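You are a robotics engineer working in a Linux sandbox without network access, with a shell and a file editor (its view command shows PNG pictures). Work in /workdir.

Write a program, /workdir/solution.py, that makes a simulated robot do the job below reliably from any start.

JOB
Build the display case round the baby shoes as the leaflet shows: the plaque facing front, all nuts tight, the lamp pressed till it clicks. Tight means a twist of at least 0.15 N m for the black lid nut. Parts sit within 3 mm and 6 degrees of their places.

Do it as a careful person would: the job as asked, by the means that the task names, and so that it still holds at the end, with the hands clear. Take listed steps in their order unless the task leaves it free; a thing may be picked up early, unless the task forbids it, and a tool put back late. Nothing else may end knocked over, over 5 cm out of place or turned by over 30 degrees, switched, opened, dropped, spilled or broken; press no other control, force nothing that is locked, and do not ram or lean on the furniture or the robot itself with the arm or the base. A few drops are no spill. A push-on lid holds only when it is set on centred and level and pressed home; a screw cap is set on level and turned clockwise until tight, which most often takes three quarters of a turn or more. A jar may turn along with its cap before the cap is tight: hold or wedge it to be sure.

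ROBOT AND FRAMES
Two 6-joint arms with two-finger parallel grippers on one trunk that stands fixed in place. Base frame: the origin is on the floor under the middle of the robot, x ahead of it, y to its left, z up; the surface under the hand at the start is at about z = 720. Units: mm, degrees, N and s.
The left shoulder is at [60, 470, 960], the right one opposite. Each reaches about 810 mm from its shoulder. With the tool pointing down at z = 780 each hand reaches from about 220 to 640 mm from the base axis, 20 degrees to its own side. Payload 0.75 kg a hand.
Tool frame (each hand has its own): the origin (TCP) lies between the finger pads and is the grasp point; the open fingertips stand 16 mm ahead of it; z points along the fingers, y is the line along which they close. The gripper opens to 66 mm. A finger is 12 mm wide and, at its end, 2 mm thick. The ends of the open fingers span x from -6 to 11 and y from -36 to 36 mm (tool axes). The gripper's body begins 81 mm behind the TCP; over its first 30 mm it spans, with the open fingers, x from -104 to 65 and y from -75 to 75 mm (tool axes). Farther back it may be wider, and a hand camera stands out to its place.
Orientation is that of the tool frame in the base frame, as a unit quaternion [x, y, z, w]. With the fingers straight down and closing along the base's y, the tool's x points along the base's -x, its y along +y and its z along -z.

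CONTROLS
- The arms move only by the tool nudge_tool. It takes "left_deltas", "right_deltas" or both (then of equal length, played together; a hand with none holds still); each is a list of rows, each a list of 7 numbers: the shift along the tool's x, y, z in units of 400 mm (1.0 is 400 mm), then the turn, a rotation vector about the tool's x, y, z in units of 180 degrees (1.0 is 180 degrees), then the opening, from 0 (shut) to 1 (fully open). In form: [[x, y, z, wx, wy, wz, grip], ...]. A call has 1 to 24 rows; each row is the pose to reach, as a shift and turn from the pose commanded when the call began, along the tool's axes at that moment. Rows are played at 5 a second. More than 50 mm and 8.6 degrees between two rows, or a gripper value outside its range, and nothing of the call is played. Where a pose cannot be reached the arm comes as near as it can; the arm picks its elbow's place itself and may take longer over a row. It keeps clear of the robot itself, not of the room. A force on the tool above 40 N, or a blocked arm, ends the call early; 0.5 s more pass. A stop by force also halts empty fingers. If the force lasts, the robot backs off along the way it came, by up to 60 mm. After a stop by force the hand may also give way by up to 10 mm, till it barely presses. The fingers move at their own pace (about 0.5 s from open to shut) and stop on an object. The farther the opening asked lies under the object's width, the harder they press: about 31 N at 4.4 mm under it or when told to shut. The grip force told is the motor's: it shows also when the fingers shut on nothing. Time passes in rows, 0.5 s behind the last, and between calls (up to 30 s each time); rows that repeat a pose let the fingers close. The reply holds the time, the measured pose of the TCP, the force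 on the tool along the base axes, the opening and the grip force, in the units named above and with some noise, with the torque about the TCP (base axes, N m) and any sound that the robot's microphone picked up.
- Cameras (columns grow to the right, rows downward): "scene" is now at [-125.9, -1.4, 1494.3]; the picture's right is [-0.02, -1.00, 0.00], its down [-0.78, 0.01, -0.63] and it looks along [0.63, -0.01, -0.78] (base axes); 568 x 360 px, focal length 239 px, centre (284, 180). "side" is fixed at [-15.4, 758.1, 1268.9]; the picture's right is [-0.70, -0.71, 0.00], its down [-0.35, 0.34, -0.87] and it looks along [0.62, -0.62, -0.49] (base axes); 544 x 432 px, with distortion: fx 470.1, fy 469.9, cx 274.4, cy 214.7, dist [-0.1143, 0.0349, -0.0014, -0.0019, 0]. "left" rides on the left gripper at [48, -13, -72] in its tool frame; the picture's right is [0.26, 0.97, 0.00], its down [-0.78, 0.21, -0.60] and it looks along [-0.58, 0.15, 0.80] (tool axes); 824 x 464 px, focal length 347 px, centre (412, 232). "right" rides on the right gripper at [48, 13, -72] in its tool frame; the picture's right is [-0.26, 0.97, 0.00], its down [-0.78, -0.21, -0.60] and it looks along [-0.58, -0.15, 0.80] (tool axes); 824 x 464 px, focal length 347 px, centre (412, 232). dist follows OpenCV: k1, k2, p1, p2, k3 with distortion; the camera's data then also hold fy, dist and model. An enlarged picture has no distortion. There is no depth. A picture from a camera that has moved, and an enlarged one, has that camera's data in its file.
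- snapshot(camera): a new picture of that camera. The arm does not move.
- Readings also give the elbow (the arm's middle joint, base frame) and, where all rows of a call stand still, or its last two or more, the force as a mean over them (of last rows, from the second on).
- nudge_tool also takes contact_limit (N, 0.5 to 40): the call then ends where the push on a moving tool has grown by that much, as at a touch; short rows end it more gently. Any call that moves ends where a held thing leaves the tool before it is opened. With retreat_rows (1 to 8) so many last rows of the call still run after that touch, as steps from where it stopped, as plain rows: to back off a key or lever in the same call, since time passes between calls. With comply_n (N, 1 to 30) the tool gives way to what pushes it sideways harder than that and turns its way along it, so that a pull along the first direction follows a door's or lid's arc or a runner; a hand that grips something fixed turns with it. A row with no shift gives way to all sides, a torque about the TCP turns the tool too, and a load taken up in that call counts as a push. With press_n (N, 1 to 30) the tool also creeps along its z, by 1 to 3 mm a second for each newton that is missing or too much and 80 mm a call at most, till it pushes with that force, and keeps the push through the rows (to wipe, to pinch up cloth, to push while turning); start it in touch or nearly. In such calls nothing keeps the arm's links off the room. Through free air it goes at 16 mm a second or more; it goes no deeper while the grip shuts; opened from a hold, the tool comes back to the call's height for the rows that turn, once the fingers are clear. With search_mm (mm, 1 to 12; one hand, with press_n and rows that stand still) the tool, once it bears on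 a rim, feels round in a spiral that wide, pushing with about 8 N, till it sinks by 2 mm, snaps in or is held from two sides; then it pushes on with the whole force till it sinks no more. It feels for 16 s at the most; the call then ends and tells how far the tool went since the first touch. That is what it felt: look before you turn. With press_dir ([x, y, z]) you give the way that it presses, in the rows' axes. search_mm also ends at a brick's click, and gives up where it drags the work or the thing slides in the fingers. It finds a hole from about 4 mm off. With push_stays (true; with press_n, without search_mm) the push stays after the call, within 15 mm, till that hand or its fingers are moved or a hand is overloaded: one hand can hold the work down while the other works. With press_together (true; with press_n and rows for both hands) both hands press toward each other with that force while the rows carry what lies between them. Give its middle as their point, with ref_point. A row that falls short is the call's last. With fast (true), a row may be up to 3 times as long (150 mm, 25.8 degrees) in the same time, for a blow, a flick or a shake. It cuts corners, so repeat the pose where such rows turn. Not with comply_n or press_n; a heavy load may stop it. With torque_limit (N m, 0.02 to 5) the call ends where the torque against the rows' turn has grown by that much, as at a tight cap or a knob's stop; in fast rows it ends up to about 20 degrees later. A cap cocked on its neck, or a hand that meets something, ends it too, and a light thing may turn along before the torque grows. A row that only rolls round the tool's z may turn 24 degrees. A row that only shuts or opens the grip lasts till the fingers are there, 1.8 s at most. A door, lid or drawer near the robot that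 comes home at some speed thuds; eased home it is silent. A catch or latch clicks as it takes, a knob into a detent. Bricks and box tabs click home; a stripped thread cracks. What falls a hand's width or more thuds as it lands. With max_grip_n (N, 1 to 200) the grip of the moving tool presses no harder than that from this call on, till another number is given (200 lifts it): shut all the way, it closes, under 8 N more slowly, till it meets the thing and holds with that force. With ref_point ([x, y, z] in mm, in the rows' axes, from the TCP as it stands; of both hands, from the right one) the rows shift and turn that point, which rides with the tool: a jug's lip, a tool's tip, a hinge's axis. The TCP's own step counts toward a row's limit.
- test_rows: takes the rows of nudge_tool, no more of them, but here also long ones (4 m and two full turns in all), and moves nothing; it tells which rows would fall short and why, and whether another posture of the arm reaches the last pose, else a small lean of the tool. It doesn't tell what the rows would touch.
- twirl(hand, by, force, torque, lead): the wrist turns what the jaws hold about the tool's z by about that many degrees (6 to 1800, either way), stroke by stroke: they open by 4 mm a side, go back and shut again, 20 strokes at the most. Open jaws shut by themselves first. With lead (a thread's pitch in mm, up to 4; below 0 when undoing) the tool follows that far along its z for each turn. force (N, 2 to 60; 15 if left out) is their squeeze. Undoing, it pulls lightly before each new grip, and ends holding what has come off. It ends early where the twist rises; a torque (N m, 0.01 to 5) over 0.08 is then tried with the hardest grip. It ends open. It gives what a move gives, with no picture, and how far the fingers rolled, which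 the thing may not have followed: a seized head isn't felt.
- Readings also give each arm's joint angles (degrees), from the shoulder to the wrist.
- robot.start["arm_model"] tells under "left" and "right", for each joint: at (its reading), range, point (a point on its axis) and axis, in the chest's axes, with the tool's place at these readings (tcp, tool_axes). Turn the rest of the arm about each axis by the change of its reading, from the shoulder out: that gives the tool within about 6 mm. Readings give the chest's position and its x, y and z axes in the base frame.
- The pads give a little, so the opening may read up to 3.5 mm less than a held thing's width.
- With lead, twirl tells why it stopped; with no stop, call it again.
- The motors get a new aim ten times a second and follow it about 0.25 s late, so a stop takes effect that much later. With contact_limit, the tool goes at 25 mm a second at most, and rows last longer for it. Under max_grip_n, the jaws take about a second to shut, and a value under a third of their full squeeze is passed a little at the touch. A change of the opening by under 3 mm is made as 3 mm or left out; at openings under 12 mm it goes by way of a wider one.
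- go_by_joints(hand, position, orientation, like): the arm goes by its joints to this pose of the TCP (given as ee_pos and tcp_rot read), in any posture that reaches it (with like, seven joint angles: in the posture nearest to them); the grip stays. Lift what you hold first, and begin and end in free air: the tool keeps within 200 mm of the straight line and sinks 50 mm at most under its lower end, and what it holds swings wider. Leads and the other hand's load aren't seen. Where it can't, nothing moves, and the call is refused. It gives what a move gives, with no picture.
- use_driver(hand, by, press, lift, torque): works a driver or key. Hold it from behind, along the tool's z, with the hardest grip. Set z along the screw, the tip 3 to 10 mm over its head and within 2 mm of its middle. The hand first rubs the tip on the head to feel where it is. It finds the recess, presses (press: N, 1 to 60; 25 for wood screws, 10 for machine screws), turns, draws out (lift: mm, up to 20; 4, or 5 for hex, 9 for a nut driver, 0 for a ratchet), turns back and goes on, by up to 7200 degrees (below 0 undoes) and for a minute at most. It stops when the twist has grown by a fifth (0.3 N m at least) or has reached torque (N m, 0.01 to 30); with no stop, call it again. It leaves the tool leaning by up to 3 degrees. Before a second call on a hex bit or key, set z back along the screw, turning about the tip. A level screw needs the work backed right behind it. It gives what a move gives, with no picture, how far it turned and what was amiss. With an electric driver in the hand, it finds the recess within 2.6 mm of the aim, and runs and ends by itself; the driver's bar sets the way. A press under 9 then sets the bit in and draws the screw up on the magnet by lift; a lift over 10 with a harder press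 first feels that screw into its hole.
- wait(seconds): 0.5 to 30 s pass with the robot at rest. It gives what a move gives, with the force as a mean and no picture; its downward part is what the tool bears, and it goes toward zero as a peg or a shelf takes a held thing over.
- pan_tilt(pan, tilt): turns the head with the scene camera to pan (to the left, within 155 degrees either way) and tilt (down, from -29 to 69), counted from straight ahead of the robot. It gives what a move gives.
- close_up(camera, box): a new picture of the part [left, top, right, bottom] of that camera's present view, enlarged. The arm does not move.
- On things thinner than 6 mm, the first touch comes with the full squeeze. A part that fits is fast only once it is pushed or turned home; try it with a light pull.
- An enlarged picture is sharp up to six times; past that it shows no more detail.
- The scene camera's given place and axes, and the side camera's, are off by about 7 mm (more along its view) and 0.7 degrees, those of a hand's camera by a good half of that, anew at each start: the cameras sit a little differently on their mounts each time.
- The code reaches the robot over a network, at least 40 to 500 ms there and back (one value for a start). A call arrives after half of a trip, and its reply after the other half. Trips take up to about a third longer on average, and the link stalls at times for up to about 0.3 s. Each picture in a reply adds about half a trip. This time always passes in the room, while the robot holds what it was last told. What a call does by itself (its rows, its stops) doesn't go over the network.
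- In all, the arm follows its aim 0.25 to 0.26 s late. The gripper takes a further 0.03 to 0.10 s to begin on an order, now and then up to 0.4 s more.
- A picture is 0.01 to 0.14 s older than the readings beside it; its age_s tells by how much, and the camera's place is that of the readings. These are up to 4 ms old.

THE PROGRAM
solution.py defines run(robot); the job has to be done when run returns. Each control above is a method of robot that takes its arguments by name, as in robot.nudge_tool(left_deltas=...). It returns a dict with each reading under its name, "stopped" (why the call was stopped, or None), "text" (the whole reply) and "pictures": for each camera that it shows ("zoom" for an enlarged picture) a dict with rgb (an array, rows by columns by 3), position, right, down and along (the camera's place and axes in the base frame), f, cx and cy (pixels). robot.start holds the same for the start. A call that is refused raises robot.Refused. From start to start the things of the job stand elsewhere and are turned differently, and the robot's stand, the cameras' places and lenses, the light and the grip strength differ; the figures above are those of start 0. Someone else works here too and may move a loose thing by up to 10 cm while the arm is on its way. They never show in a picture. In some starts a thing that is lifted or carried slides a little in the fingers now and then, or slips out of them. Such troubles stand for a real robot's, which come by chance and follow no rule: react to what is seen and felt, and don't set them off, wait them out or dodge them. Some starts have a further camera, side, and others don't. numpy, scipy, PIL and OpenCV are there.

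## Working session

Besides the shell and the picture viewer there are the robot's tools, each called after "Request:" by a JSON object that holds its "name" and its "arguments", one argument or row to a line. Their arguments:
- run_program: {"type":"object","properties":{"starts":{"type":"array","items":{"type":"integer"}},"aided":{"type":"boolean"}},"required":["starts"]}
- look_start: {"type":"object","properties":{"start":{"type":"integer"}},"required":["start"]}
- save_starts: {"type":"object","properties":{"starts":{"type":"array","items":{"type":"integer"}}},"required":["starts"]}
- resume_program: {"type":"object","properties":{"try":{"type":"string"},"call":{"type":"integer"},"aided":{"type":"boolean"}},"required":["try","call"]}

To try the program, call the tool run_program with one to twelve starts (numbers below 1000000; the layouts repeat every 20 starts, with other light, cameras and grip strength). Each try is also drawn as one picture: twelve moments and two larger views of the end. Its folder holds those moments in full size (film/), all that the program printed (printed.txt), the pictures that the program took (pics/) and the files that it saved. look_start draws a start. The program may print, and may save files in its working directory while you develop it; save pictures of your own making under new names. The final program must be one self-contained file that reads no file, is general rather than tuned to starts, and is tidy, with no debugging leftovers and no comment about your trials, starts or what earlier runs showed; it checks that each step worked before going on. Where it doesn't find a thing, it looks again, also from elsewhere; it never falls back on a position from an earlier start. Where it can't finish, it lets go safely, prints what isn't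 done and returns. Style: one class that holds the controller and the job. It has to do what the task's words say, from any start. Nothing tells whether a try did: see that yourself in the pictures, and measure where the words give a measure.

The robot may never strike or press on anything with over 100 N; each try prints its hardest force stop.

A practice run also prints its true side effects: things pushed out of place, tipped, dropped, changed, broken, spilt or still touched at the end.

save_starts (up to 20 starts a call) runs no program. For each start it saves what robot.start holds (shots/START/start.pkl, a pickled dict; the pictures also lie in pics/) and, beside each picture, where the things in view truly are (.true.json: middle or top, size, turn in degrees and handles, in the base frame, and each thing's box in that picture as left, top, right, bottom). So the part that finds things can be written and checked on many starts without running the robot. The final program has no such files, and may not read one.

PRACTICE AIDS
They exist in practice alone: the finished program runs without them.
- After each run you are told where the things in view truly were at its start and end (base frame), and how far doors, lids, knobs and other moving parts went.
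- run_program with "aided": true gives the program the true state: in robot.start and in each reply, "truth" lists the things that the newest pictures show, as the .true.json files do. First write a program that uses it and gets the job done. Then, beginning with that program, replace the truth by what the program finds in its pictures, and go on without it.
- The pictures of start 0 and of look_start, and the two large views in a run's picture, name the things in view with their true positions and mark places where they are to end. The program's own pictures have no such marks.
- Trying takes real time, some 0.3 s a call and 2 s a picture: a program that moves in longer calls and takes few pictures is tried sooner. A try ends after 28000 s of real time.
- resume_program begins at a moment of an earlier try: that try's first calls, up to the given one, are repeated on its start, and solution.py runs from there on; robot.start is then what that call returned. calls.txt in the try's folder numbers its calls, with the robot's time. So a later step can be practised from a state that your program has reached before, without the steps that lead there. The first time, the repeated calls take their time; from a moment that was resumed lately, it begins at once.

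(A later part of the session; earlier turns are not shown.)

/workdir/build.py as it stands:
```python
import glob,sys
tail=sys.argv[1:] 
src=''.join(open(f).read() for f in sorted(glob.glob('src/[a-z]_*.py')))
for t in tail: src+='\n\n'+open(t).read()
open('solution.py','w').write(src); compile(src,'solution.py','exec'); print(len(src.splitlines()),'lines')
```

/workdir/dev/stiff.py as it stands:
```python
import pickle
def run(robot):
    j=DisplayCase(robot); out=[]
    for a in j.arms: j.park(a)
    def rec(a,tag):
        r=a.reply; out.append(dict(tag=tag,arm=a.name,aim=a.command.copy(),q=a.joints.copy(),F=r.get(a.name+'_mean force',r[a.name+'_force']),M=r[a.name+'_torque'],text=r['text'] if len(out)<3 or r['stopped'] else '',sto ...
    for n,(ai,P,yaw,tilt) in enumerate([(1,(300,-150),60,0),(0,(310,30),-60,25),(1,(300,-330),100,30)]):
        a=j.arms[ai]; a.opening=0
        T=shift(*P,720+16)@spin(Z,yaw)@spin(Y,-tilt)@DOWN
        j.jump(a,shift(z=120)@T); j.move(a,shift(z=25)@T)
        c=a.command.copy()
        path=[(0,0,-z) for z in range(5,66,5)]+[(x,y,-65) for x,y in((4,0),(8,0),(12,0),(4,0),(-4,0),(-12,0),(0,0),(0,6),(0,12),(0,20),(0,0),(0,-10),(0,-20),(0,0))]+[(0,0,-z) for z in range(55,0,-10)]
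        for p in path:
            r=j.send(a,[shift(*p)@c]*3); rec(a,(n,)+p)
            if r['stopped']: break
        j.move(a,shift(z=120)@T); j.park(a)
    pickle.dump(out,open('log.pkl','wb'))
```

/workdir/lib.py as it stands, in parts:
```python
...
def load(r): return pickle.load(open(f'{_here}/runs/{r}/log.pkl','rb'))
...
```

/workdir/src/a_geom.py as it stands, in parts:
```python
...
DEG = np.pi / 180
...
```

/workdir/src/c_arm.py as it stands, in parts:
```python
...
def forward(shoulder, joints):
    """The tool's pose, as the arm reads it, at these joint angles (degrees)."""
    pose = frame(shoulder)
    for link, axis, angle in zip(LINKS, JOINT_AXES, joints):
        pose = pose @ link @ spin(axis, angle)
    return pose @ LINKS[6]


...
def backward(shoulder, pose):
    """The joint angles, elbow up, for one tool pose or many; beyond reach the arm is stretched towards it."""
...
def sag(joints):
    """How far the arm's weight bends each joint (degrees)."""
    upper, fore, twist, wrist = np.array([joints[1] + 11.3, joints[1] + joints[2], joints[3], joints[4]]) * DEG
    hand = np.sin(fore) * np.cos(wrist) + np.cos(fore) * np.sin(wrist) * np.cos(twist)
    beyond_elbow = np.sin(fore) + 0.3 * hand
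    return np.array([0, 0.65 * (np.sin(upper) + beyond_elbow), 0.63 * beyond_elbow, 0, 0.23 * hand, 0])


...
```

```bash
cd /workdir && cat > /tmp/st.py <<'E'
exec(''.join(open(f'/workdir/src/{n}.py').read() for n in('a_geom','b_edges','c_arm')))
import pickle
np.set_printoptions(precision=2,suppress=True,linewidth=200)
L=pickle.load(open('/workdir/runs/012_start0/log.pkl','rb'))
def jac(sh,q):
    T=forward(sh,q); J=np.zeros((6,6))
    for k in range(6):
        d=np.zeros(6); d[k]=1e-3; U=forward(sh,q+d)
        J[:3,k]=(U[:3,3]-T[:3,3])/1e-3/DEG/1000; J[3:,k]=Rotation.from_matrix(U[:3,:3]@T[:3,:3].T).as_rotvec()/1e-3/DEG
    return J
R=[]
for e in L:
    sh=np.array([60,470 if e['arm']=='left' else -470,960.]); qa=backward(sh,e['aim']); J=jac(sh,e['q']); tau=J.T@np.r_[e['F'],e['M']]
    d=e['q']-sag(e['q'])-qa; R.append((d,tau))
    T=forward(sh,e['q'])
    if e['tag'][0]!=2: print(e['tag'],T[:3,3].round(1),'F',np.round(e['F'],1),'d',d,'tau',tau)
D=np.array([r[0] for r in R]); Tq=np.array([r[1] for r in R])
for k in range(6):
    p=np.polyfit(D[:,k],Tq[:,k],1); print(k,'Nm/deg',p,'Nm/rad',p[0]/DEG,'res',np.std(Tq[:,k]-np.polyval(p,D[:,k])))
print(L[1]['text'])
E
python3 /tmp/st.py
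```

```text
(0, 0, 0, -5) [ 301.1 -147.7  756.2] F [0.4 0.5 1.9] d [ 0.06 -0.57 -0.14 -0.14 -0.25  0.24] tau [-0.   -0.83 -0.59 -0.01 -0.07 -0.01]
(0, 0, 0, -10) [ 300.8 -148.   751. ] F [0.1 0.  1.9] d [ 0.02 -0.49 -0.22  0.   -0.02  0.1 ] tau [-0.03 -0.71 -0.32  0.01  0.07  0.02]
(0, 0, 0, -15) [ 300.5 -148.5  746.1] F [0.2 0.4 2.1] d [ 0.02 -0.57 -0.08  0.   -0.08  0.09] tau [ 0.05 -0.85 -0.5  -0.02 -0.02 -0.02]
(0, 0, 0, -20) [ 300.  -149.1  740.4] F [-0.4 -0.7  1.8] d [-0.   -0.51  0.02  0.08 -0.12  0.02] tau [-0.02 -0.5   0.07 -0.01  0.22  0.  ]
(0, 0, 0, -25) [ 299.9 -149.2  735.7] F [-0.8 -0.6  2.1] d [ 0.   -0.56  0.05  0.08 -0.09  0.02] tau [ 0.06 -0.54  0.11  0.05  0.26  0.04]
(0, 0, 0, -30) [ 299.2 -150.4  730. ] F [-2.  -2.4  2.2] d [-0.01 -0.5   0.16  0.05  0.    0.02] tau [ 0.02 -0.09  1.07  0.01  0.7   0.04]
(0, 0, 0, -35) [ 298.8 -150.8  723.8] F [-2.1 -3.   2.2] d [ 0.03 -0.31  0.13 -0.05 -0.    0.14] tau [-0.05  0.04  1.3  -0.02  0.78  0.01]
(0, 0, 0, -40) [ 298.8 -150.9  719.3] F [-1.9 -2.5  2.4] d [ 0.02 -0.38  0.15 -0.05  0.06  0.14] tau [ 0.02 -0.11  1.06 -0.02  0.7  -0.01]
(0, 0, 0, -45) [ 298.4 -151.6  714. ] F [-2.5 -2.3  2.2] d [ 0.01 -0.41  0.34 -0.05 -0.09  0.12] tau [ 0.23 -0.03  1.16  0.09  0.71  0.01]
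(0, 0, 0, -50) [ 298.1 -151.7  709. ] F [-2.2 -2.6  2.8] d [ 0.03 -0.42  0.39 -0.05 -0.13  0.15] tau [ 0.05 -0.19  1.16  0.02  0.76  0.03]
(0, 0, 0, -55) [ 297.6 -152.5  704.3] F [-2.6 -3.6  3.2] d [ 0.02 -0.55  0.63 -0.05 -0.22  0.14] tau [-0.05 -0.11  1.52 -0.03  0.93  0.  ]
(0, 0, 0, -60) [ 297.3 -152.8  699.3] F [-2.7 -3.5  2.9] d [ 0.03 -0.58  0.72 -0.05 -0.28  0.15] tau [ 0.02  0.05  1.6  -0.02  0.95 -0.01]
(0, 0, 0, -65) [ 297.7 -152.5  694.3] F [-2.8 -3.3  2.8] d [ 0.01 -0.52  0.59 -0.05 -0.21  0.13] tau [0.08 0.08 1.57 0.02 0.92 0.01]
(0, 4, 0, -65) [ 300.3 -151.4  694. ] F [-3.1 -3.5  2.6] d [ 0.28 -0.52  0.67 -0.15 -0.4   0.33] tau [0.13 0.13 1.64 0.04 0.88 0.03]
(0, 8, 0, -65) [ 304.5 -151.6  694.3] F [-3.1 -3.5  2.4] d [ 0.16 -0.56  0.64  0.11 -0.27 -0.02] tau [0.12 0.26 1.72 0.04 0.91 0.01]
(0, 12, 0, -65) [ 307.7 -151.3  694.7] F [-3.7 -3.3  2.6] d [ 0.27 -0.67  0.73  0.1  -0.26  0.11] tau [0.35 0.18 1.72 0.12 0.92 0.02]
(0, 4, 0, -65) [ 306.4 -150.3  693.9] F [1.6 1.4 0.1] d [-0.35 -0.11 -0.36 -0.04  0.05 -0.34] tau [-0.07 -0.51 -0.88 -0.12 -0.35 -0.08]
(0, -4, 0, -65) [ 297.1 -151.5  690.8] F [ 2.7  2.1 -1.8] d [-0.32  0.36 -0.36  0.04 -0.04 -0.38] tau [-0.31 -0.11 -1.17 -0.16 -0.61 -0.06]
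(0, -12, 0, -65) [ 288.  -153.3  687.9] F [ 3.1  3.  -4. ] d [-0.33  0.83 -0.39  0.04  0.07 -0.39] tau [-0.23  0.47 -1.3  -0.14 -0.8  -0.08]
(0, 0, 0, -65) [ 295.1 -152.7  690.5] F [-2.3 -2.  -0. ] d [ 0.25  0.09  0.46  0.09 -0.2   0.1 ] tau [0.25 0.77 1.33 0.06 0.55 0.01]
(0, 0, 6, -65) [ 299.2 -147.1  693.5] F [-2.2 -4.   2.4] d [-0.26 -0.4   0.5   0.16 -0.3  -0.42] tau [-0.19  0.21  1.63 -0.12  0.87 -0.05]
(0, 0, 12, -65) [ 299.8 -141.7  693.6] F [-2.3 -4.3  2.6] d [-0.37 -0.45  0.55  0.17 -0.31 -0.53] tau [-0.23  0.22  1.75 -0.11  0.94 -0.05]
(0, 0, 20, -65) [ 299.4 -134.   693.7] F [-2.3 -4.2  2.6] d [-0.34 -0.56  0.69  0.18 -0.37 -0.51] tau [-0.17  0.14  1.66 -0.13  0.91 -0.07]
(0, 0, 0, -65) [ 296.2 -151.5  687.4] F [ 2.4  3.8 -4.2] d [ 0.26  0.79 -0.22 -0.02 -0.09  0.35] tau [ 0.08  0.53 -1.32  0.07 -0.84  0.05]
(0, 0, -10, -65) [ 296.7 -160.8  687.5] F [ 2.4  4.2 -4.3] d [ 0.29  0.87 -0.33 -0.16 -0.14  0.34] tau [ 0.27  0.41 -1.52  0.06 -0.92  0.  ]
(0, 0, -20, -65) [ 296.7 -171.6  688.2] F [ 2.7  4.  -4. ] d [ 0.14  0.77 -0.19  0.09 -0.09  0.04] tau [ 0.13  0.3  -1.58  0.04 -0.91  0.03]
(0, 0, 0, -65) [ 300.  -153.   694.9] F [-2.3 -3.6  2.7] d [-0.33 -0.57  0.5   0.06 -0.22 -0.4 ] tau [-0.12 -0.01  1.44 -0.05  0.77 -0.03]
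(0, 0, 0, -55) [ 297.9 -155.8  695.7] F [ 1.1  0.8 -3.5] d [-0.35  0.87  0.21  0.13 -0.38 -0.48] tau [-0.1   0.97 -0.11 -0.12 -0.33 -0.06]
(0, 0, 0, -45) [ 299.5 -153.1  707.2] F [ 3.   3.6 -4.2] d [-0.29  0.77 -0.14  0.08 -0.32 -0.37] tau [-0.03  0.38 -1.53 -0.07 -1.05 -0.05]
(0, 0, 0, -35) [ 299.5 -153.5  717.1] F [ 3.   3.7 -4.1] d [-0.32  0.72  0.    0.07 -0.42 -0.4 ] tau [ 0.    0.44 -1.48 -0.07 -1.01 -0.06]
(0, 0, 0, -25) [ 299.3 -153.2  726.5] F [ 3.   3.1 -4. ] d [-0.29  0.83 -0.07  0.14 -0.36 -0.43] tau [-0.16  0.55 -1.24 -0.09 -0.91 -0.05]
(0, 0, 0, -15) [ 299.6 -152.6  736.7] F [ 3.4  4.1 -3.7] d [-0.25  0.79 -0.07  0.07 -0.44 -0.33] tau [-0.08  0.28 -1.68 -0.02 -1.09 -0.01]
(0, 0, 0, -5) [ 299.7 -152.6  746.5] F [ 3.2  3.6 -3.9] d [-0.29  0.82 -0.11  0.14 -0.34 -0.42] tau [-0.1   0.47 -1.41 -0.07 -1.02 -0.03]
(1, 0, 0, -5) [311.2  31.1 755.5] F [-1.6  4.4  2.5] d [ 0.2  -0.58  0.34  0.55  0.28 -0.47] tau [ 0.42 -0.24  1.27  0.04  0.7  -0.  ]
(1, 0, 0, -10) [311.6  29.9 751.7] F [-1.6  3.6  2.2] d [ 0.18 -0.62  0.17  0.48  0.3  -0.47] tau [ 0.18 -0.22  1.08  0.03  0.61  0.02]
(1, 0, 0, -15) [311.7  30.4 747. ] F [-1.8  4.3  2.2] d [ 0.19 -0.68  0.22  0.77  0.41 -0.63] tau [ 0.3  -0.02  1.4   0.05  0.75  0.02]
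(1, 0, 0, -20) [311.8  29.8 742. ] F [-1.5  3.6  2.6] d [ 0.21 -0.62  0.1   0.38  0.4  -0.25] tau [ 0.23 -0.45  0.92  0.03  0.51  0.01]
(1, 0, 0, -25) [311.3  30.3 736.3] F [-1.4  4.6  2.6] d [ 0.14 -0.57  0.21  0.95  0.31 -0.86] tau [ 0.53 -0.17  1.35  0.07  0.72  0.02]
(1, 0, 0, -30) [311.6  30.2 730.5] F [-1.4  4.3  2.7] d [ 0.17 -0.42  0.11  0.95  0.26 -0.83] tau [ 0.45 -0.27  1.22  0.05  0.67  0.01]
(1, 0, 0, -35) [311.2  30.1 726.1] F [-1.5  3.8  2.4] d [ 0.16 -0.52  0.19  0.55  0.22 -0.47] tau [ 0.32 -0.19  1.16  0.02  0.62 -0.01]
(1, 0, 0, -40) [310.9  30.6 721.9] F [-0.9  3.7  3. ] d [ 0.11 -0.68  0.32  1.15  0.33 -1.08] tau [ 0.52 -0.55  0.85  0.06  0.5   0.02]
(1, 0, 0, -45) [310.6  30.8 716.1] F [-2.   4.1  2.5] d [ 0.1  -0.58  0.35  1.14  0.22 -0.99] tau [ 0.12 -0.05  1.38  0.03  0.7   0.03]
(1, 0, 0, -50) [310.   31.4 710.8] F [-1.9  4.2  2.6] d [ 0.1  -0.6   0.47  0.89  0.22 -0.76] tau [ 0.22 -0.07  1.38  0.02  0.71  0.  ]
(1, 0, 0, -55) [310.3  30.6 706.2] F [-1.5  4.3  2.7] d [ 0.05 -0.57  0.33  1.38  0.24 -1.28] tau [ 0.37 -0.13  1.32  0.06  0.67  0.03]
(1, 0, 0, -60) [310.  31. 701.] F [-1.9  3.8  3. ] d [ 0.04 -0.58  0.44  1.52  0.15 -1.42] tau [ 0.1  -0.34  1.17  0.    0.61  0.01]
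(1, 0, 0, -65) [310.5  30.8 695.1] F [-1.7  4.1  3.1] d [ 0.1  -0.38  0.2   1.16  0.27 -1.12] tau [ 0.3  -0.29  1.24  0.    0.67 -0.01]
(1, 4, 0, -65) [311.2  27.9 695.3] F [-3.   3.9  2.6] d [-0.39 -0.35  0.15  1.54  0.07 -1.82] tau [-0.29 -0.08  1.4  -0.04  0.6  -0.03]
(1, 8, 0, -65) [314.5  27.7 695.9] F [-3.   3.9  2.7] d [-0.43 -0.48  0.27  0.91  0.02 -1.15] tau [-0.33 -0.15  1.35 -0.02  0.59 -0.  ]
(1, 12, 0, -65) [316.5  27.9 695.5] F [-4.8  4.6  3.8] d [-0.6  -0.54  0.5   0.83 -0.07 -1.08] tau [-0.92 -0.43  1.6  -0.08  0.68 -0.03]
(1, 4, 0, -65) [316.6  27.6 695.5] F [ 0.9 -1.3  1.3] d [ 0.14 -0.11 -0.41  1.16  0.07 -0.92] tau [ 0.01 -0.94 -0.87  0.03 -0.27  0.03]
(1, -4, 0, -65) [309.4  29.2 692.5] F [ 2.3 -2.5 -1.4] d [ 0.34  0.32 -0.68  0.29  0.44 -0.05] tau [ 0.36 -0.1  -1.    0.05 -0.38  0.03]
(1, -12, 0, -65) [301.1  31.7 688.5] F [ 2.8 -3.6 -3.4] d [ 0.43  0.77 -0.51  0.48  0.19 -0.22] tau [ 0.36  0.56 -1.07  0.01 -0.45 -0.01]
(1, 0, 0, -65) [306.3  30.5 690.8] F [-2.3  2.4 -0.4] d [-0.31  0.14  0.22  0.95  0.06 -1.14] tau [-0.41  1.02  1.43 -0.04  0.57 -0.01]
(1, 0, 6, -65) [307.4  33.7 689.6] F [ 1.3 -4.1 -3.2] d [-0.32  0.66 -0.59  0.44  0.3  -0.66] tau [-0.48  0.54 -0.98 -0.02 -0.43  0.01]
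(1, 0, 12, -65) [305.9  40.5 687.2] F [ 1.2 -4.6 -4.9] d [-0.51  0.95 -0.5   2.29  0.17 -2.54] tau [-0.57  1.22 -0.8  -0.06 -0.38 -0.04]
(1, 0, 20, -65) [306.3  48.6 688.1] F [ 1.9 -4.4 -4.5] d [-0.45  0.87 -0.55  2.61  0.41 -2.96] tau [-0.25  0.95 -0.99 -0.04 -0.44 -0.02]
(1, 0, 0, -65) [312.1  30.7 695.9] F [-1.3  4.2  2.6] d [ 0.27 -0.44  0.21  1.01  0.05 -0.92] tau [ 0.45 -0.26  1.12  0.04  0.47  0.02]
(1, 0, -10, -65) [312.8  20.3 696. ] F [-1.4  4.6  2.5] d [ 0.32 -0.43  0.03  0.45  0.2  -0.22] tau [ 0.5  -0.16  1.26  0.03  0.55  0.01]
(1, 0, -20, -65) [313.1  11.  695.3] F [-1.5  5.   2.4] d [ 0.33 -0.41  0.08  0.94  0.18 -0.83] tau [0.58 0.01 1.46 0.04 0.67 0.02]
(1, 0, 0, -65) [307.   29.6 686.6] F [ 1.4 -4.8 -4.4] d [-0.32  0.95 -0.56  1.25  0.34 -1.33] tau [-0.57  0.98 -0.96 -0.06 -0.45 -0.02]
(1, 0, 0, -55) [308.   28.  696.5] F [ 1.8 -4.5 -4.6] d [-0.32  1.1  -0.78  1.43  0.15 -1.59] tau [-0.28  1.01 -0.96 -0.03 -0.53 -0.01]
(1, 0, 0, -45) [308.   28.2 707.1] F [ 1.6 -4.5 -4.7] d [-0.25  0.95 -0.59  0.51  0.05 -0.55] tau [-0.4   1.16 -0.84 -0.01 -0.51  0.01]
(1, 0, 0, -35) [307.7  28.6 717.1] F [ 2.1 -4.7 -4.3] d [-0.32  0.86 -0.42  1.18  0.   -1.34] tau [-0.25  0.9  -1.1   0.01 -0.63  0.02]
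(1, 0, 0, -25) [308.1  28.6 726.6] F [ 1.8 -4.5 -4.4] d [-0.28  0.92 -0.4   1.12 -0.1  -1.34] tau [-0.29  0.96 -0.99 -0.07 -0.63 -0.04]
(1, 0, 0, -15) [308.3  28.2 736.7] F [ 1.9 -4.3 -4.2] d [-0.25  0.93 -0.55  0.67  0.14 -0.84] tau [-0.23  1.05 -0.84 -0.03 -0.54 -0.  ]
(1, 0, 0, -5) [308.6  28.2 745.4] F [ 1.5 -3.8 -3.8] d [-0.23  1.13 -0.66  0.73  0.21 -0.87] tau [-0.22  1.03 -0.66 -0.06 -0.47 -0.04]
0 Nm/deg [0.77 0.07] Nm/rad 43.96252034665498 res 0.2039212392079388
1 Nm/deg [0.65 0.11] Nm/rad 37.23258466601556 res 0.3098165213673918
2 Nm/deg [2.56 0.1 ] Nm/rad 146.56164694478514 res 0.5520826694428954
3 Nm/deg [ 0.04 -0.03] Nm/rad 2.1617733281134086 res 0.12814795581122007
4 Nm/deg [0.45 0.11] Nm/rad 25.531227065260655 res 0.6047424314717309
5 Nm/deg [0.01 0.  ] Nm/rad 0.7747757881585119 res 0.040664613171854457
time_s: 10.2
left_ee_pos: [301.5, 519.8, 1021.4]
left_tcp_rot: [0.001, 1.0, 0.0, 0.002]
left_force: [3.0, -1.3, 1.5]
left_mean force: [2.53, -0.08, 0.74]
left_torque: [0.03, -0.03, 0.05]
left_finger_gap: 65.9
left_grip_force: 0.1
left_joint angles: [-11.6, -20.9, 0.0, 118.6, 0.0, 82.1, -11.8]
left_elbow: [10.1, 460.0, 1262.1]
right_ee_pos: [300.8, -148.0, 751.0]
right_tcp_rot: [-0.5, 0.866, 0.001, 0.002]
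right_force: [0.9, -0.2, 1.8]
right_mean force: [0.08, 0.05, 1.94]
right_torque: [-0.07, 0.05, -0.02]
right_finger_gap: 0.0
right_grip_force: 23.4
right_joint angles: [53.2, 32.2, 0.0, 108.3, 0.0, 39.2, -6.8]
right_elbow: [186.0, -302.1, 1181.9]
right joints allow a turn about the tool's z of: [180.0, -160.0]
chest position: [-0.0, 0.0, 960.0]
chest axes: [[1.0, 0.0, 0.0], [0.0, 1.0, 0.0], [0.0, 0.0, 1.0]]
head pan, tilt: [-1.1, 51.1]
```

```bash
cd /workdir && sed -i 's/enumerate(\[(1,(300,-150),60,0),(0,(310,30),-60,25),(1,(300,-330),100,30)\])/enumerate([(0,(500,150),-40,10),(1,(468,80),50,40),(1,(420,-250),100,0)])/; s/T=shift(\*P,720+16)/T=shift(*P,(752 if n<2 else 730)+16)/; s/range(5,66,5)\]/range(15,51,3)]/; s/,-65)/,-48)/; s/range(55,0,-10)/range(42,0,-6)/' dev/stiff.py && python3 build.py dev/stiff.py
```

```text
1278 lines
```

Request:
{"name": "run_program", "arguments": {
  "starts": [0]
}}

```text
start 0: the program ran to its end; ended at 121 s after 84 calls; force stops 2, the hardest at 40 N; side effects: none; picture: runs/013_start0/film.png
truly, at the start (base frame, mm): baby shoe middle [503.0, -135.0, 754.0], turned -90.0 degrees; baby shoe middle [425.0, -135.0, 754.0], turned -90.0 degrees; cedar cube middle [548.0, -289.0, 742.0], turned 58.0 degrees; brass plaque middle [498.0, -265.0, 746.0], turned -90.0 degrees; grooved corner post middle [645.0, 190.0, 771.0], turned -90.0 degrees; grooved corner post middle [645.0, 130.0, 771.0], turned -90.0 degrees; grooved corner post middle [645.0, 70.0, 771.0], turned -90.0 degrees; grooved corner post middle [645.0, 10.0, 771.0], turned -90.0 degrees; green back panel middle [668.0, -170.0, 768.0], turned -90.0 degrees; long clear pane middle [633.0, -170.0, 768.0], turned -90.0 degrees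; short clear pane middle [598.0, -170.0, 768.0], turned -90.0 degrees; short clear pane middle [563.0, -170.0, 768.0], turned -90.0 degrees; clear case lid middle [578.0, 380.0, 751.0], turned -90.0 degrees; black lid nut middle [428.0, 492.0, 736.0], turned -90.0 degrees; black lid nut middle [428.0, 439.0, 736.0], turned -90.0 degrees; black lid nut middle [428.0, 386.0, 736.0], turned -90.0 degrees
truly, at the end (base frame, mm): baby shoe middle [503.0, -135.0, 754.0], turned -90.0 degrees; baby shoe middle [425.0, -135.0, 754.0], turned -90.0 degrees; cedar cube middle [548.0, -289.0, 742.0], turned 59.0 degrees; brass plaque middle [498.0, -265.0, 746.0], turned -90.0 degrees; grooved corner post middle [645.0, 190.0, 771.0], turned -90.0 degrees; grooved corner post middle [645.0, 130.0, 771.0], turned -90.0 degrees; grooved corner post middle [645.0, 70.0, 771.0], turned -90.0 degrees; grooved corner post middle [645.0, 10.0, 771.0], turned -90.0 degrees; green back panel middle [668.0, -170.0, 768.0], turned -90.0 degrees; long clear pane middle [633.0, -170.0, 768.0], turned -90.0 degrees; short clear pane middle [598.0, -170.0, 768.0], turned -90.0 degrees; short clear pane middle [563.0, -170.0, 768.0], turned -90.0 degrees; clear case lid middle [578.0, 380.0, 751.0], turned -90.0 degrees; black lid nut middle [428.0, 492.0, 736.0], turned -90.0 degrees; black lid nut middle [428.0, 439.0, 736.0], turned -90.0 degrees; black lid nut middle [428.0, 386.0, 736.0], turned -90.0 degrees
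```

```bash
cd /workdir && sed -i 's/012_start0/013_start0/; s/if e\[.tag.\]\[0\]!=2: //; s/^print(L\[1\].*//' /tmp/st.py && python3 /tmp/st.py | cut -c1-175
```

```text
(0, 0, 0, -15) [499.6 151.3 777.9] F [ 0.7 -0.5  1.4] d [ 0.11 -0.87  0.08  0.04 -0.31  0.01] tau [ 0.02 -0.86 -0.67  0.   -0.18 -0.02]
(0, 0, 0, -18) [498.9 151.8 773. ] F [-1.3  1.   1.9] d [ 0.09 -0.67  0.07  0.12 -0.25 -0.1 ] tau [ 0.04 -0.67  0.09 -0.01  0.31 -0.04]
(0, 0, 0, -21) [498.7 151.5 769.7] F [-1.1  1.   1.7] d [ 0.05 -0.62  0.06  0.13 -0.27 -0.15] tau [ 0.08 -0.59  0.09  0.06  0.28  0.01]
(0, 0, 0, -24) [499.4 151.2 768.7] F [ 0.3 -0.1  3.5] d [ 0.09 -0.84  0.09  0.05 -0.34 -0.02] tau [ 0.09 -1.8  -0.97  0.01 -0.04 -0.04]
(0, 0, 0, -27) [499.5 151.  768.7] F [-3.9  3.2  6.6] d [ 0.06 -1.2   0.13  0.1  -0.15 -0.08] tau [ 0.21 -2.5   0.03  0.06  0.88 -0.02]
(0, 0, 0, -30) [500.8 150.1 768.8] F [-3.8  3.  10.3] d [ 0.12 -1.47  0.03 -0.1  -0.16  0.21] tau [ 0.11 -4.46 -1.02  0.03  0.77 -0.01]
(0, 0, 0, -33) [501.2 149.8 768.7] F [-6.5  4.9 13.2] d [ 0.11 -1.76 -0.02 -0.05  0.07  0.16] tau [ 0.1  -5.59 -0.85 -0.04  1.15 -0.04]
(0, 0, 0, -36) [501.9 149.1 768.9] F [-8.4  5.8 16.7] d [ 0.09 -1.96 -0.36 -0.04  0.6   0.12] tau [-0.1  -7.07 -1.08 -0.05  1.48 -0.02]
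(0, 0, 0, -39) [502.1 149.  768.8] F [-9.6  7.4 20.5] d [ 0.09 -2.25 -0.43 -0.03  0.96  0.12] tau [ 0.17 -8.57 -1.28  0.06  1.92  0.03]
(0, 0, 0, -42) [504.3 147.4 768.8] F [-6.9  4.7 20.8] d [ 0.07 -2.43 -0.66  0.04  0.77 -0.02] tau [-0.14 -9.46 -2.74 -0.07  1.17 -0.01]
(0, 0, 0, -45) [505.3 146.9 768.9] F [-7.3  5.3 22.4] d [ 0.11 -2.73 -0.73 -0.03  0.89  0.06] tau [ -0.01 -10.16  -2.91  -0.05   1.29  -0.  ]
(0, 0, 0, -48) [506.1 146.3 768.9] F [-8.4  6.3 24.3] d [ 0.11 -3.09 -0.63 -0.06  0.78  0.08] tau [  0.1  -11.    -3.01  -0.03   1.45  -0.02]
(0, 4, 0, -48) [508.6 144.3 768.8] F [-10.8   7.7  24.2] d [-0.18 -3.14 -0.48  0.06  0.56 -0.28] tau [ -0.03 -10.76  -2.32  -0.05   1.73  -0.05]
(0, 8, 0, -48) [511.7 142.4 768.6] F [-11.1   7.   24.1] d [-0.4  -3.05 -0.61  0.09  0.57 -0.38] tau [ -0.41 -10.8   -2.42  -0.2    1.7   -0.06]
(0, 12, 0, -48) [513.4 142.2 764.8] F [-9.7  5.6 20.9] d [-0.54 -2.82 -0.23  0.01  0.2  -0.35] tau [-0.58 -9.41 -2.16 -0.23  1.46 -0.06]
(0, 4, 0, -48) [513.  142.3 765. ] F [ 3.  -3.  15.7] d [-0.04 -2.21 -1.41 -0.12 -0.08  0.16] tau [-0.38 -9.42 -5.97 -0.19 -1.31 -0.01]
(0, -4, 0, -48) [512.2 142.3 765.2] F [12.2 -7.9  9.8] d [ 0.42 -1.85 -2.   -0.21 -1.04  0.22] tau [ 0.42 -8.21 -8.03 -0.01 -3.2  -0.02]
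(0, -12, 0, -48) [509.8 144.  765.4] F [ 17.2 -10.4   7.9] d [ 0.92 -1.59 -2.46 -0.21 -1.41  0.29] tau [ 0.98 -8.25 -9.55  0.09 -4.25 -0.05]
(0, 0, 0, -48) [510.4 143.9 765.1] F [ 0.   1.  15.1] d [ 0.14 -2.36 -1.07  0.04 -0.58 -0.27] tau [ 0.52 -8.3  -4.31  0.03 -0.61 -0.09]
(0, 0, 6, -48) [510.3 143.9 765.1] F [ 6.2 -5.  14.8] d [-0.39 -1.97 -1.81  0.09 -0.6  -0.43] tau [-0.12 -9.59 -7.07 -0.17 -2.06 -0.1 ]
(0, 0, 12, -48) [509.9 144.7 765.2] F [ 11.  -10.   10.6] d [-0.82 -1.85 -1.96 -0.12 -1.22 -0.46] tau [-0.82 -8.71 -8.43 -0.35 -3.31 -0.08]
(0, 0, 20, -48) [509.1 146.1 765.2] F [ 14.4 -13.8   8.1] d [-1.39 -1.56 -2.48 -0.46 -1.41 -0.29] tau [-1.43 -8.25 -9.48 -0.58 -4.14 -0.13]
(0, 0, 0, -48) [510.  145.9 764.9] F [-1.8  1.6 16.5] d [ 0.33 -2.49 -0.8  -0.13 -0.5   0.18] tau [ 0.06 -8.69 -4.04  0.01 -0.28  0.06]
(0, 0, -10, -48) [510.7 145.9 764.7] F [-7.9  8.7 21.3] d [ 1.13 -2.85 -0.16  0.19  0.28  0.12] tau [ 1.31 -9.44 -2.06  0.34  1.51  0.03]
(0, 0, -20, -48) [514.5 140.  764.8] F [-7.4  9.6 21.5] d [ 1.67 -2.76 -0.39  0.24  0.42  0.38] tau [ 1.87 -9.65 -2.17  0.49  1.58  0.02]
(0, 0, 0, -48) [513.4 140.4 765.1] F [ 7.5 -4.9 13.6] d [-0.01 -1.75 -2.27  0.18 -0.34 -0.25] tau [ 0.29 -9.24 -7.13  0.04 -2.26 -0.04]
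(0, 0, 0, -42) [510.7 142.2 765.2] F [ 7.2 -5.3 10.3] d [-0.   -1.34 -1.85  0.11 -0.58 -0.19] tau [-0.01 -7.59 -6.35 -0.03 -2.3  -0.01]
(0, 0, 0, -36) [509.5 143.1 765.1] F [10.  -6.9  5.3] d [-0.01 -0.72 -1.78  0.13 -0.89 -0.25] tau [ 0.23 -5.43 -6.03 -0.01 -2.73 -0.03]
(0, 0, 0, -30) [507.8 144.3 765.4] F [11.2 -8.5  1.1] d [ 0.03 -0.22 -1.56 -0.04 -1.17 -0.19] tau [-0.09 -3.61 -5.6  -0.09 -3.06 -0.05]
(0, 0, 0, -24) [504.6 148.7 765.6] F [10.  -6.5 -0.7] d [ 0.17  0.17 -1.2   0.12 -0.66 -0.23] tau [ 0.32 -2.12 -4.25  0.05 -2.49 -0.  ]
(0, 0, 0, -18) [503.2 152.2 766.4] F [10.3 -6.  -2.8] d [ 0.37  0.5  -0.76  0.16 -0.82 -0.16] tau [ 0.63 -0.95 -3.63  0.16 -2.41 -0.01]
(0, 0, 0, -12) [500.2 155.1 768.8] F [ 7.  -4.  -1.8] d [ 0.42  0.74 -0.56  0.24 -0.16 -0.2 ] tau [ 0.42 -0.62 -2.43  0.15 -1.61  0.03]
(0, 0, 0, -6) [498.1 155.8 771.2] F [ 6.1 -4.3 -3.4] d [ 0.36  0.99 -0.29  0.22 -0.19 -0.14] tau [ 0.03  0.36 -1.75  0.04 -1.41  0.02]
(1, 0, 0, -15) [468.4  80.6 779.9] F [-4.9 -7.   2.3] d [ 0.14 -0.63 -0.   -0.24  0.47 -0.07] tau [-0.09  0.06  1.62 -0.01  1.12 -0.05]
(1, 0, 0, -18) [468.3  80.7 777.3] F [-4.6 -6.4  2.8] d [ 0.15 -0.65 -0.03 -0.24  0.53 -0.05] tau [-0.08 -0.35  1.26 -0.03  0.97 -0.04]
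(1, 0, 0, -21) [468.5  80.5 775.4] F [-4.2 -6.3  2.4] d [ 0.13 -0.78  0.   -0.17  0.62 -0.15] tau [-0.27 -0.19  1.28 -0.06  0.94 -0.05]
(1, 0, 0, -24) [468.6  80.8 774. ] F [-2.8 -4.6  2.4] d [ 0.13 -0.98  0.23 -0.25  0.33 -0.11] tau [-0.33 -0.55  0.69 -0.04  0.62 -0.01]
(1, 0, 0, -27) [468.3  80.4 768.8] F [-4.5 -6.7  3.1] d [ 0.15 -0.76  0.15 -0.42  0.37  0.1 ] tau [-0.2  -0.54  1.16 -0.01  0.9  -0.02]
(1, 0, 0, -30) [468.7  80.6 766.6] F [-3.1 -5.   2.9] d [ 0.13 -0.81  0.16 -0.4   0.25  0.18] tau [-0.29 -0.78  0.63 -0.05  0.61 -0.04]
(1, 0, 0, -33) [469.3  81.3 766.5] F [-5.4 -8.1  5.2] d [ 0.12 -1.03  0.14 -0.38  0.22  0.09] tau [-0.38 -1.61  0.83 -0.02  0.89  0.  ]
(1, 0, 0, -36) [470.   82.5 766.5] F [-5.4 -8.5  6.4] d [ 0.2  -1.13 -0.19 -0.9   0.45  0.77] tau [-0.41 -2.33  0.47 -0.07  0.81 -0.04]
(1, 0, 0, -39) [470.8  83.3 766.4] F [-5.6 -8.6  7.7] d [ 0.14 -1.34 -0.23 -0.57  0.35  0.41] tau [-0.39 -3.24 -0.04 -0.06  0.63 -0.02]
(1, 0, 0, -42) [472.2  85.3 766.3] F [-5.8 -8.8  9.1] d [ 0.08 -1.31 -0.66 -0.09  0.15  0.15] tau [-0.43 -4.13 -0.52 -0.04  0.49  0.03]
(1, 0, 0, -45) [472.6  86.2 766.3] F [-5.2 -7.6  9.7] d [ 0.07 -1.56 -0.61  0.18  0.02 -0.13] tau [-0.32 -4.88 -1.2  -0.06  0.18  0.02]
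(1, 0, 0, -48) [473.4  87.3 766.1] F [-4.9 -6.  10.6] d [ 0.08 -1.7  -0.73 -0.   -0.09 -0.02] tau [ 0.26 -5.8  -2.01  0.02 -0.23  0.03]
(1, 4, 0, -48) [473.7  89.5 766.3] F [-8.8 -9.8 12.7] d [ 0.45 -1.83 -0.54 -0.15 -0.12  0.3 ] tau [ 0.89 -6.3  -1.43  0.1   0.2   0.03]
(1, 8, 0, -48) [473.9  91.5 766.2] F [-10.2 -10.7  13.2] d [ 0.73 -1.96 -0.31  0.47 -0.15 -0.29] tau [ 1.26 -6.34 -1.2   0.15  0.42  0.04]
(1, 12, 0, -48) [474.4  93.7 766.2] F [-10.9 -10.7  13. ] d [ 1.11 -2.01 -0.27  0.05 -0.01  0.31] tau [ 1.67 -6.08 -1.03  0.2   0.53  0.05]
(1, 4, 0, -48) [474.   93.9 766.2] F [1.4 4.3 9. ] d [ 0.55 -1.1  -1.79  0.72 -0.2  -0.78] tau [ 1.06 -7.11 -4.81  0.01 -1.84 -0.03]
(1, -4, 0, -48) [471.6  90.6 766.2] F [6.9 9.  5.9] d [ 0.09 -1.05 -1.72 -0.16 -0.59 -0.02] tau [-0.17 -6.33 -5.62 -0.13 -2.46  0.01]
(1, -12, 0, -48) [469.   87.1 766.5] F [7.2 8.9 6.1] d [-0.45 -1.02 -1.8  -0.23 -0.54 -0.11] tau [-0.34 -6.45 -5.76 -0.17 -2.48  0.  ]
(1, 0, 0, -48) [470.8  89.1 766.4] F [-6.5 -8.1 10.9] d [ 0.32 -1.75 -0.72  0.24 -0.02 -0.25] tau [ 0.33 -5.6  -1.47  0.02  0.04  0.01]
(1, 0, 6, -48) [473.4  92.  766.3] F [-6.5 -9.5 11.1] d [ 0.02 -1.94 -0.36 -0.01 -0.09 -0.07] tau [-0.23 -5.46 -1.22 -0.06  0.29 -0.01]
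(1, 0, 12, -48) [474.2  97.7 766.3] F [ -8.  -11.3  13.2] d [-0.04 -1.87 -0.56  0.01  0.09 -0.29] tau [-0.1  -6.53 -1.53 -0.12  0.4  -0.05]
(1, 0, 20, -48) [474.6 104.5 766.2] F [ -8.3 -12.3  13.6] d [-0.13 -2.1  -0.08 -0.03 -0.21 -0.2 ] tau [-0.34 -6.69 -1.6  -0.11  0.51 -0.  ]
(1, 0, 0, -48) [468.   94.9 766.2] F [5.4 9.8 6. ] d [ 0.81 -1.27 -1.29 -0.22 -0.75  0.49] tau [ 0.95 -6.39 -5.6  -0.   -2.5   0.02]
(1, 0, -10, -48) [465.1  87.1 766.3] F [ 4.5 10.2  5.7] d [ 1.1  -1.28 -1.28  0.08 -0.67  0.14] tau [ 1.61 -6.05 -5.47  0.12 -2.43  0.06]
(1, 0, -20, -48) [461.8  81.4 766.4] F [ 8.2 17.3  4.9] d [ 1.55 -1.08 -1.55 -0.   -0.86 -0.21] tau [ 2.35 -5.76 -6.33 -0.04 -2.24 -0.13]
(1, 0, 0, -48) [465.5  87.  766.4] F [-15.  -17.3  19.2] d [ 0.05 -0.04 -0.13 -0.28  0.25  0.25] tau [ 1.34 -8.8  -1.03  0.08  0.81 -0.01]
(2, 0, 0, -15) [ 418.9 -250.7  754.4] F [-2.5 -2.3  2.1] d [-0.2  -0.47 -0.17  0.26  0.56 -0.32] tau [-0.21 -0.15  1.02 -0.16  0.71 -0.06]
(2, 0, 0, -18) [ 419.  -250.2  750.8] F [-1.8 -1.3  1.9] d [-0.11 -0.41 -0.14  0.16  0.32 -0.16] tau [-0.06 -0.27  0.61 -0.06  0.51 -0.02]
(2, 0, 0, -21) [ 419.1 -250.2  748.2] F [-2.3 -1.7  2.3] d [-0.12 -0.45 -0.16  0.16  0.39 -0.17] tau [-0.09 -0.35  0.77 -0.07  0.61 -0.02]
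(2, 0, 0, -24) [ 418.8 -250.3  746.1] F [-2.4 -1.7  3.6] d [-0.11 -0.61 -0.08  0.16  0.47 -0.16] tau [-0.1  -0.82  0.61 -0.03  0.67  0.02]
(2, 0, 0, -27) [ 419.8 -249.9  746. ] F [-4.  -2.4 10.1] d [-0.13 -1.03 -0.    0.16  0.46 -0.19] tau [-0.02 -3.1   0.11 -0.02  1.08  0.03]
(2, 0, 0, -30) [ 420.  -249.8  745.9] F [-7.5 -5.  17.5] d [-0.14 -1.41 -0.03  0.16  0.86 -0.18] tau [-0.19 -5.26  0.53 -0.09  1.97  0.05]
(2, 0, 0, -33) [ 421.  -249.5  745.8] F [-8.6 -5.  22.3] d [-0.19 -1.74 -0.17  0.21  1.22 -0.2 ] tau [ 0.02 -6.96  0.1  -0.02  2.3   0.08]
(2, 0, 0, -36) [ 421.5 -249.   745.8] F [-9.6 -5.2 25.1] d [-0.13 -2.15 -0.18  0.1   1.48 -0.06] tau [ 0.21 -7.94 -0.07 -0.03  2.5   0.05]
(2, 0, 0, -39) [ 422.1 -248.9  745.8] F [-11.9  -7.   29.9] d [-0.18 -2.55 -0.18  0.16  1.78 -0.06] tau [-0.03 -9.32  0.24 -0.03  3.13  0.11]
(2, 0, 0, -42) [ 422.8 -248.2  745.7] F [-13.   -8.   33.6] d [-0.15 -3.   -0.05  0.16  1.74 -0.03] tau [ -0.1  -10.52   0.19  -0.12   3.46   0.08]
(2, 0, 0, -45) [ 424.  -247.5  746.1] F [-13.8  -9.1  36.1] d [-0.01  0.05 -0.03 -0.07  0.12  0.05] tau [ -0.2  -11.88  -0.38  -0.06   3.15  -0.04]
0 Nm/deg [ 1.2  -0.01] Nm/rad 68.83781826719506 res 0.3056733409689475
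1 Nm/deg [ 2.88 -1.4 ] Nm/rad 164.78680582783502 res 2.352228182963627
2 Nm/deg [3.74 0.12] Nm/rad 214.01767026180949 res 0.8464681965361041
3 Nm/deg [ 0.18 -0.02] Nm/rad 10.328262730512714 res 0.1290230307027794
4 Nm/deg [ 2.4 -0.1] Nm/rad 137.35321914189123 res 0.7790794485470187
5 Nm/deg [ 0.05 -0.01] Nm/rad 2.9821584436774473 res 0.04349024164683907
```

```bash
cd /workdir
python3 dev/sheet.py /tmp/a.jpg runs/011_start133 157 199 runs/011_start138 174 202 -c 2
```

```text
(no output)
```

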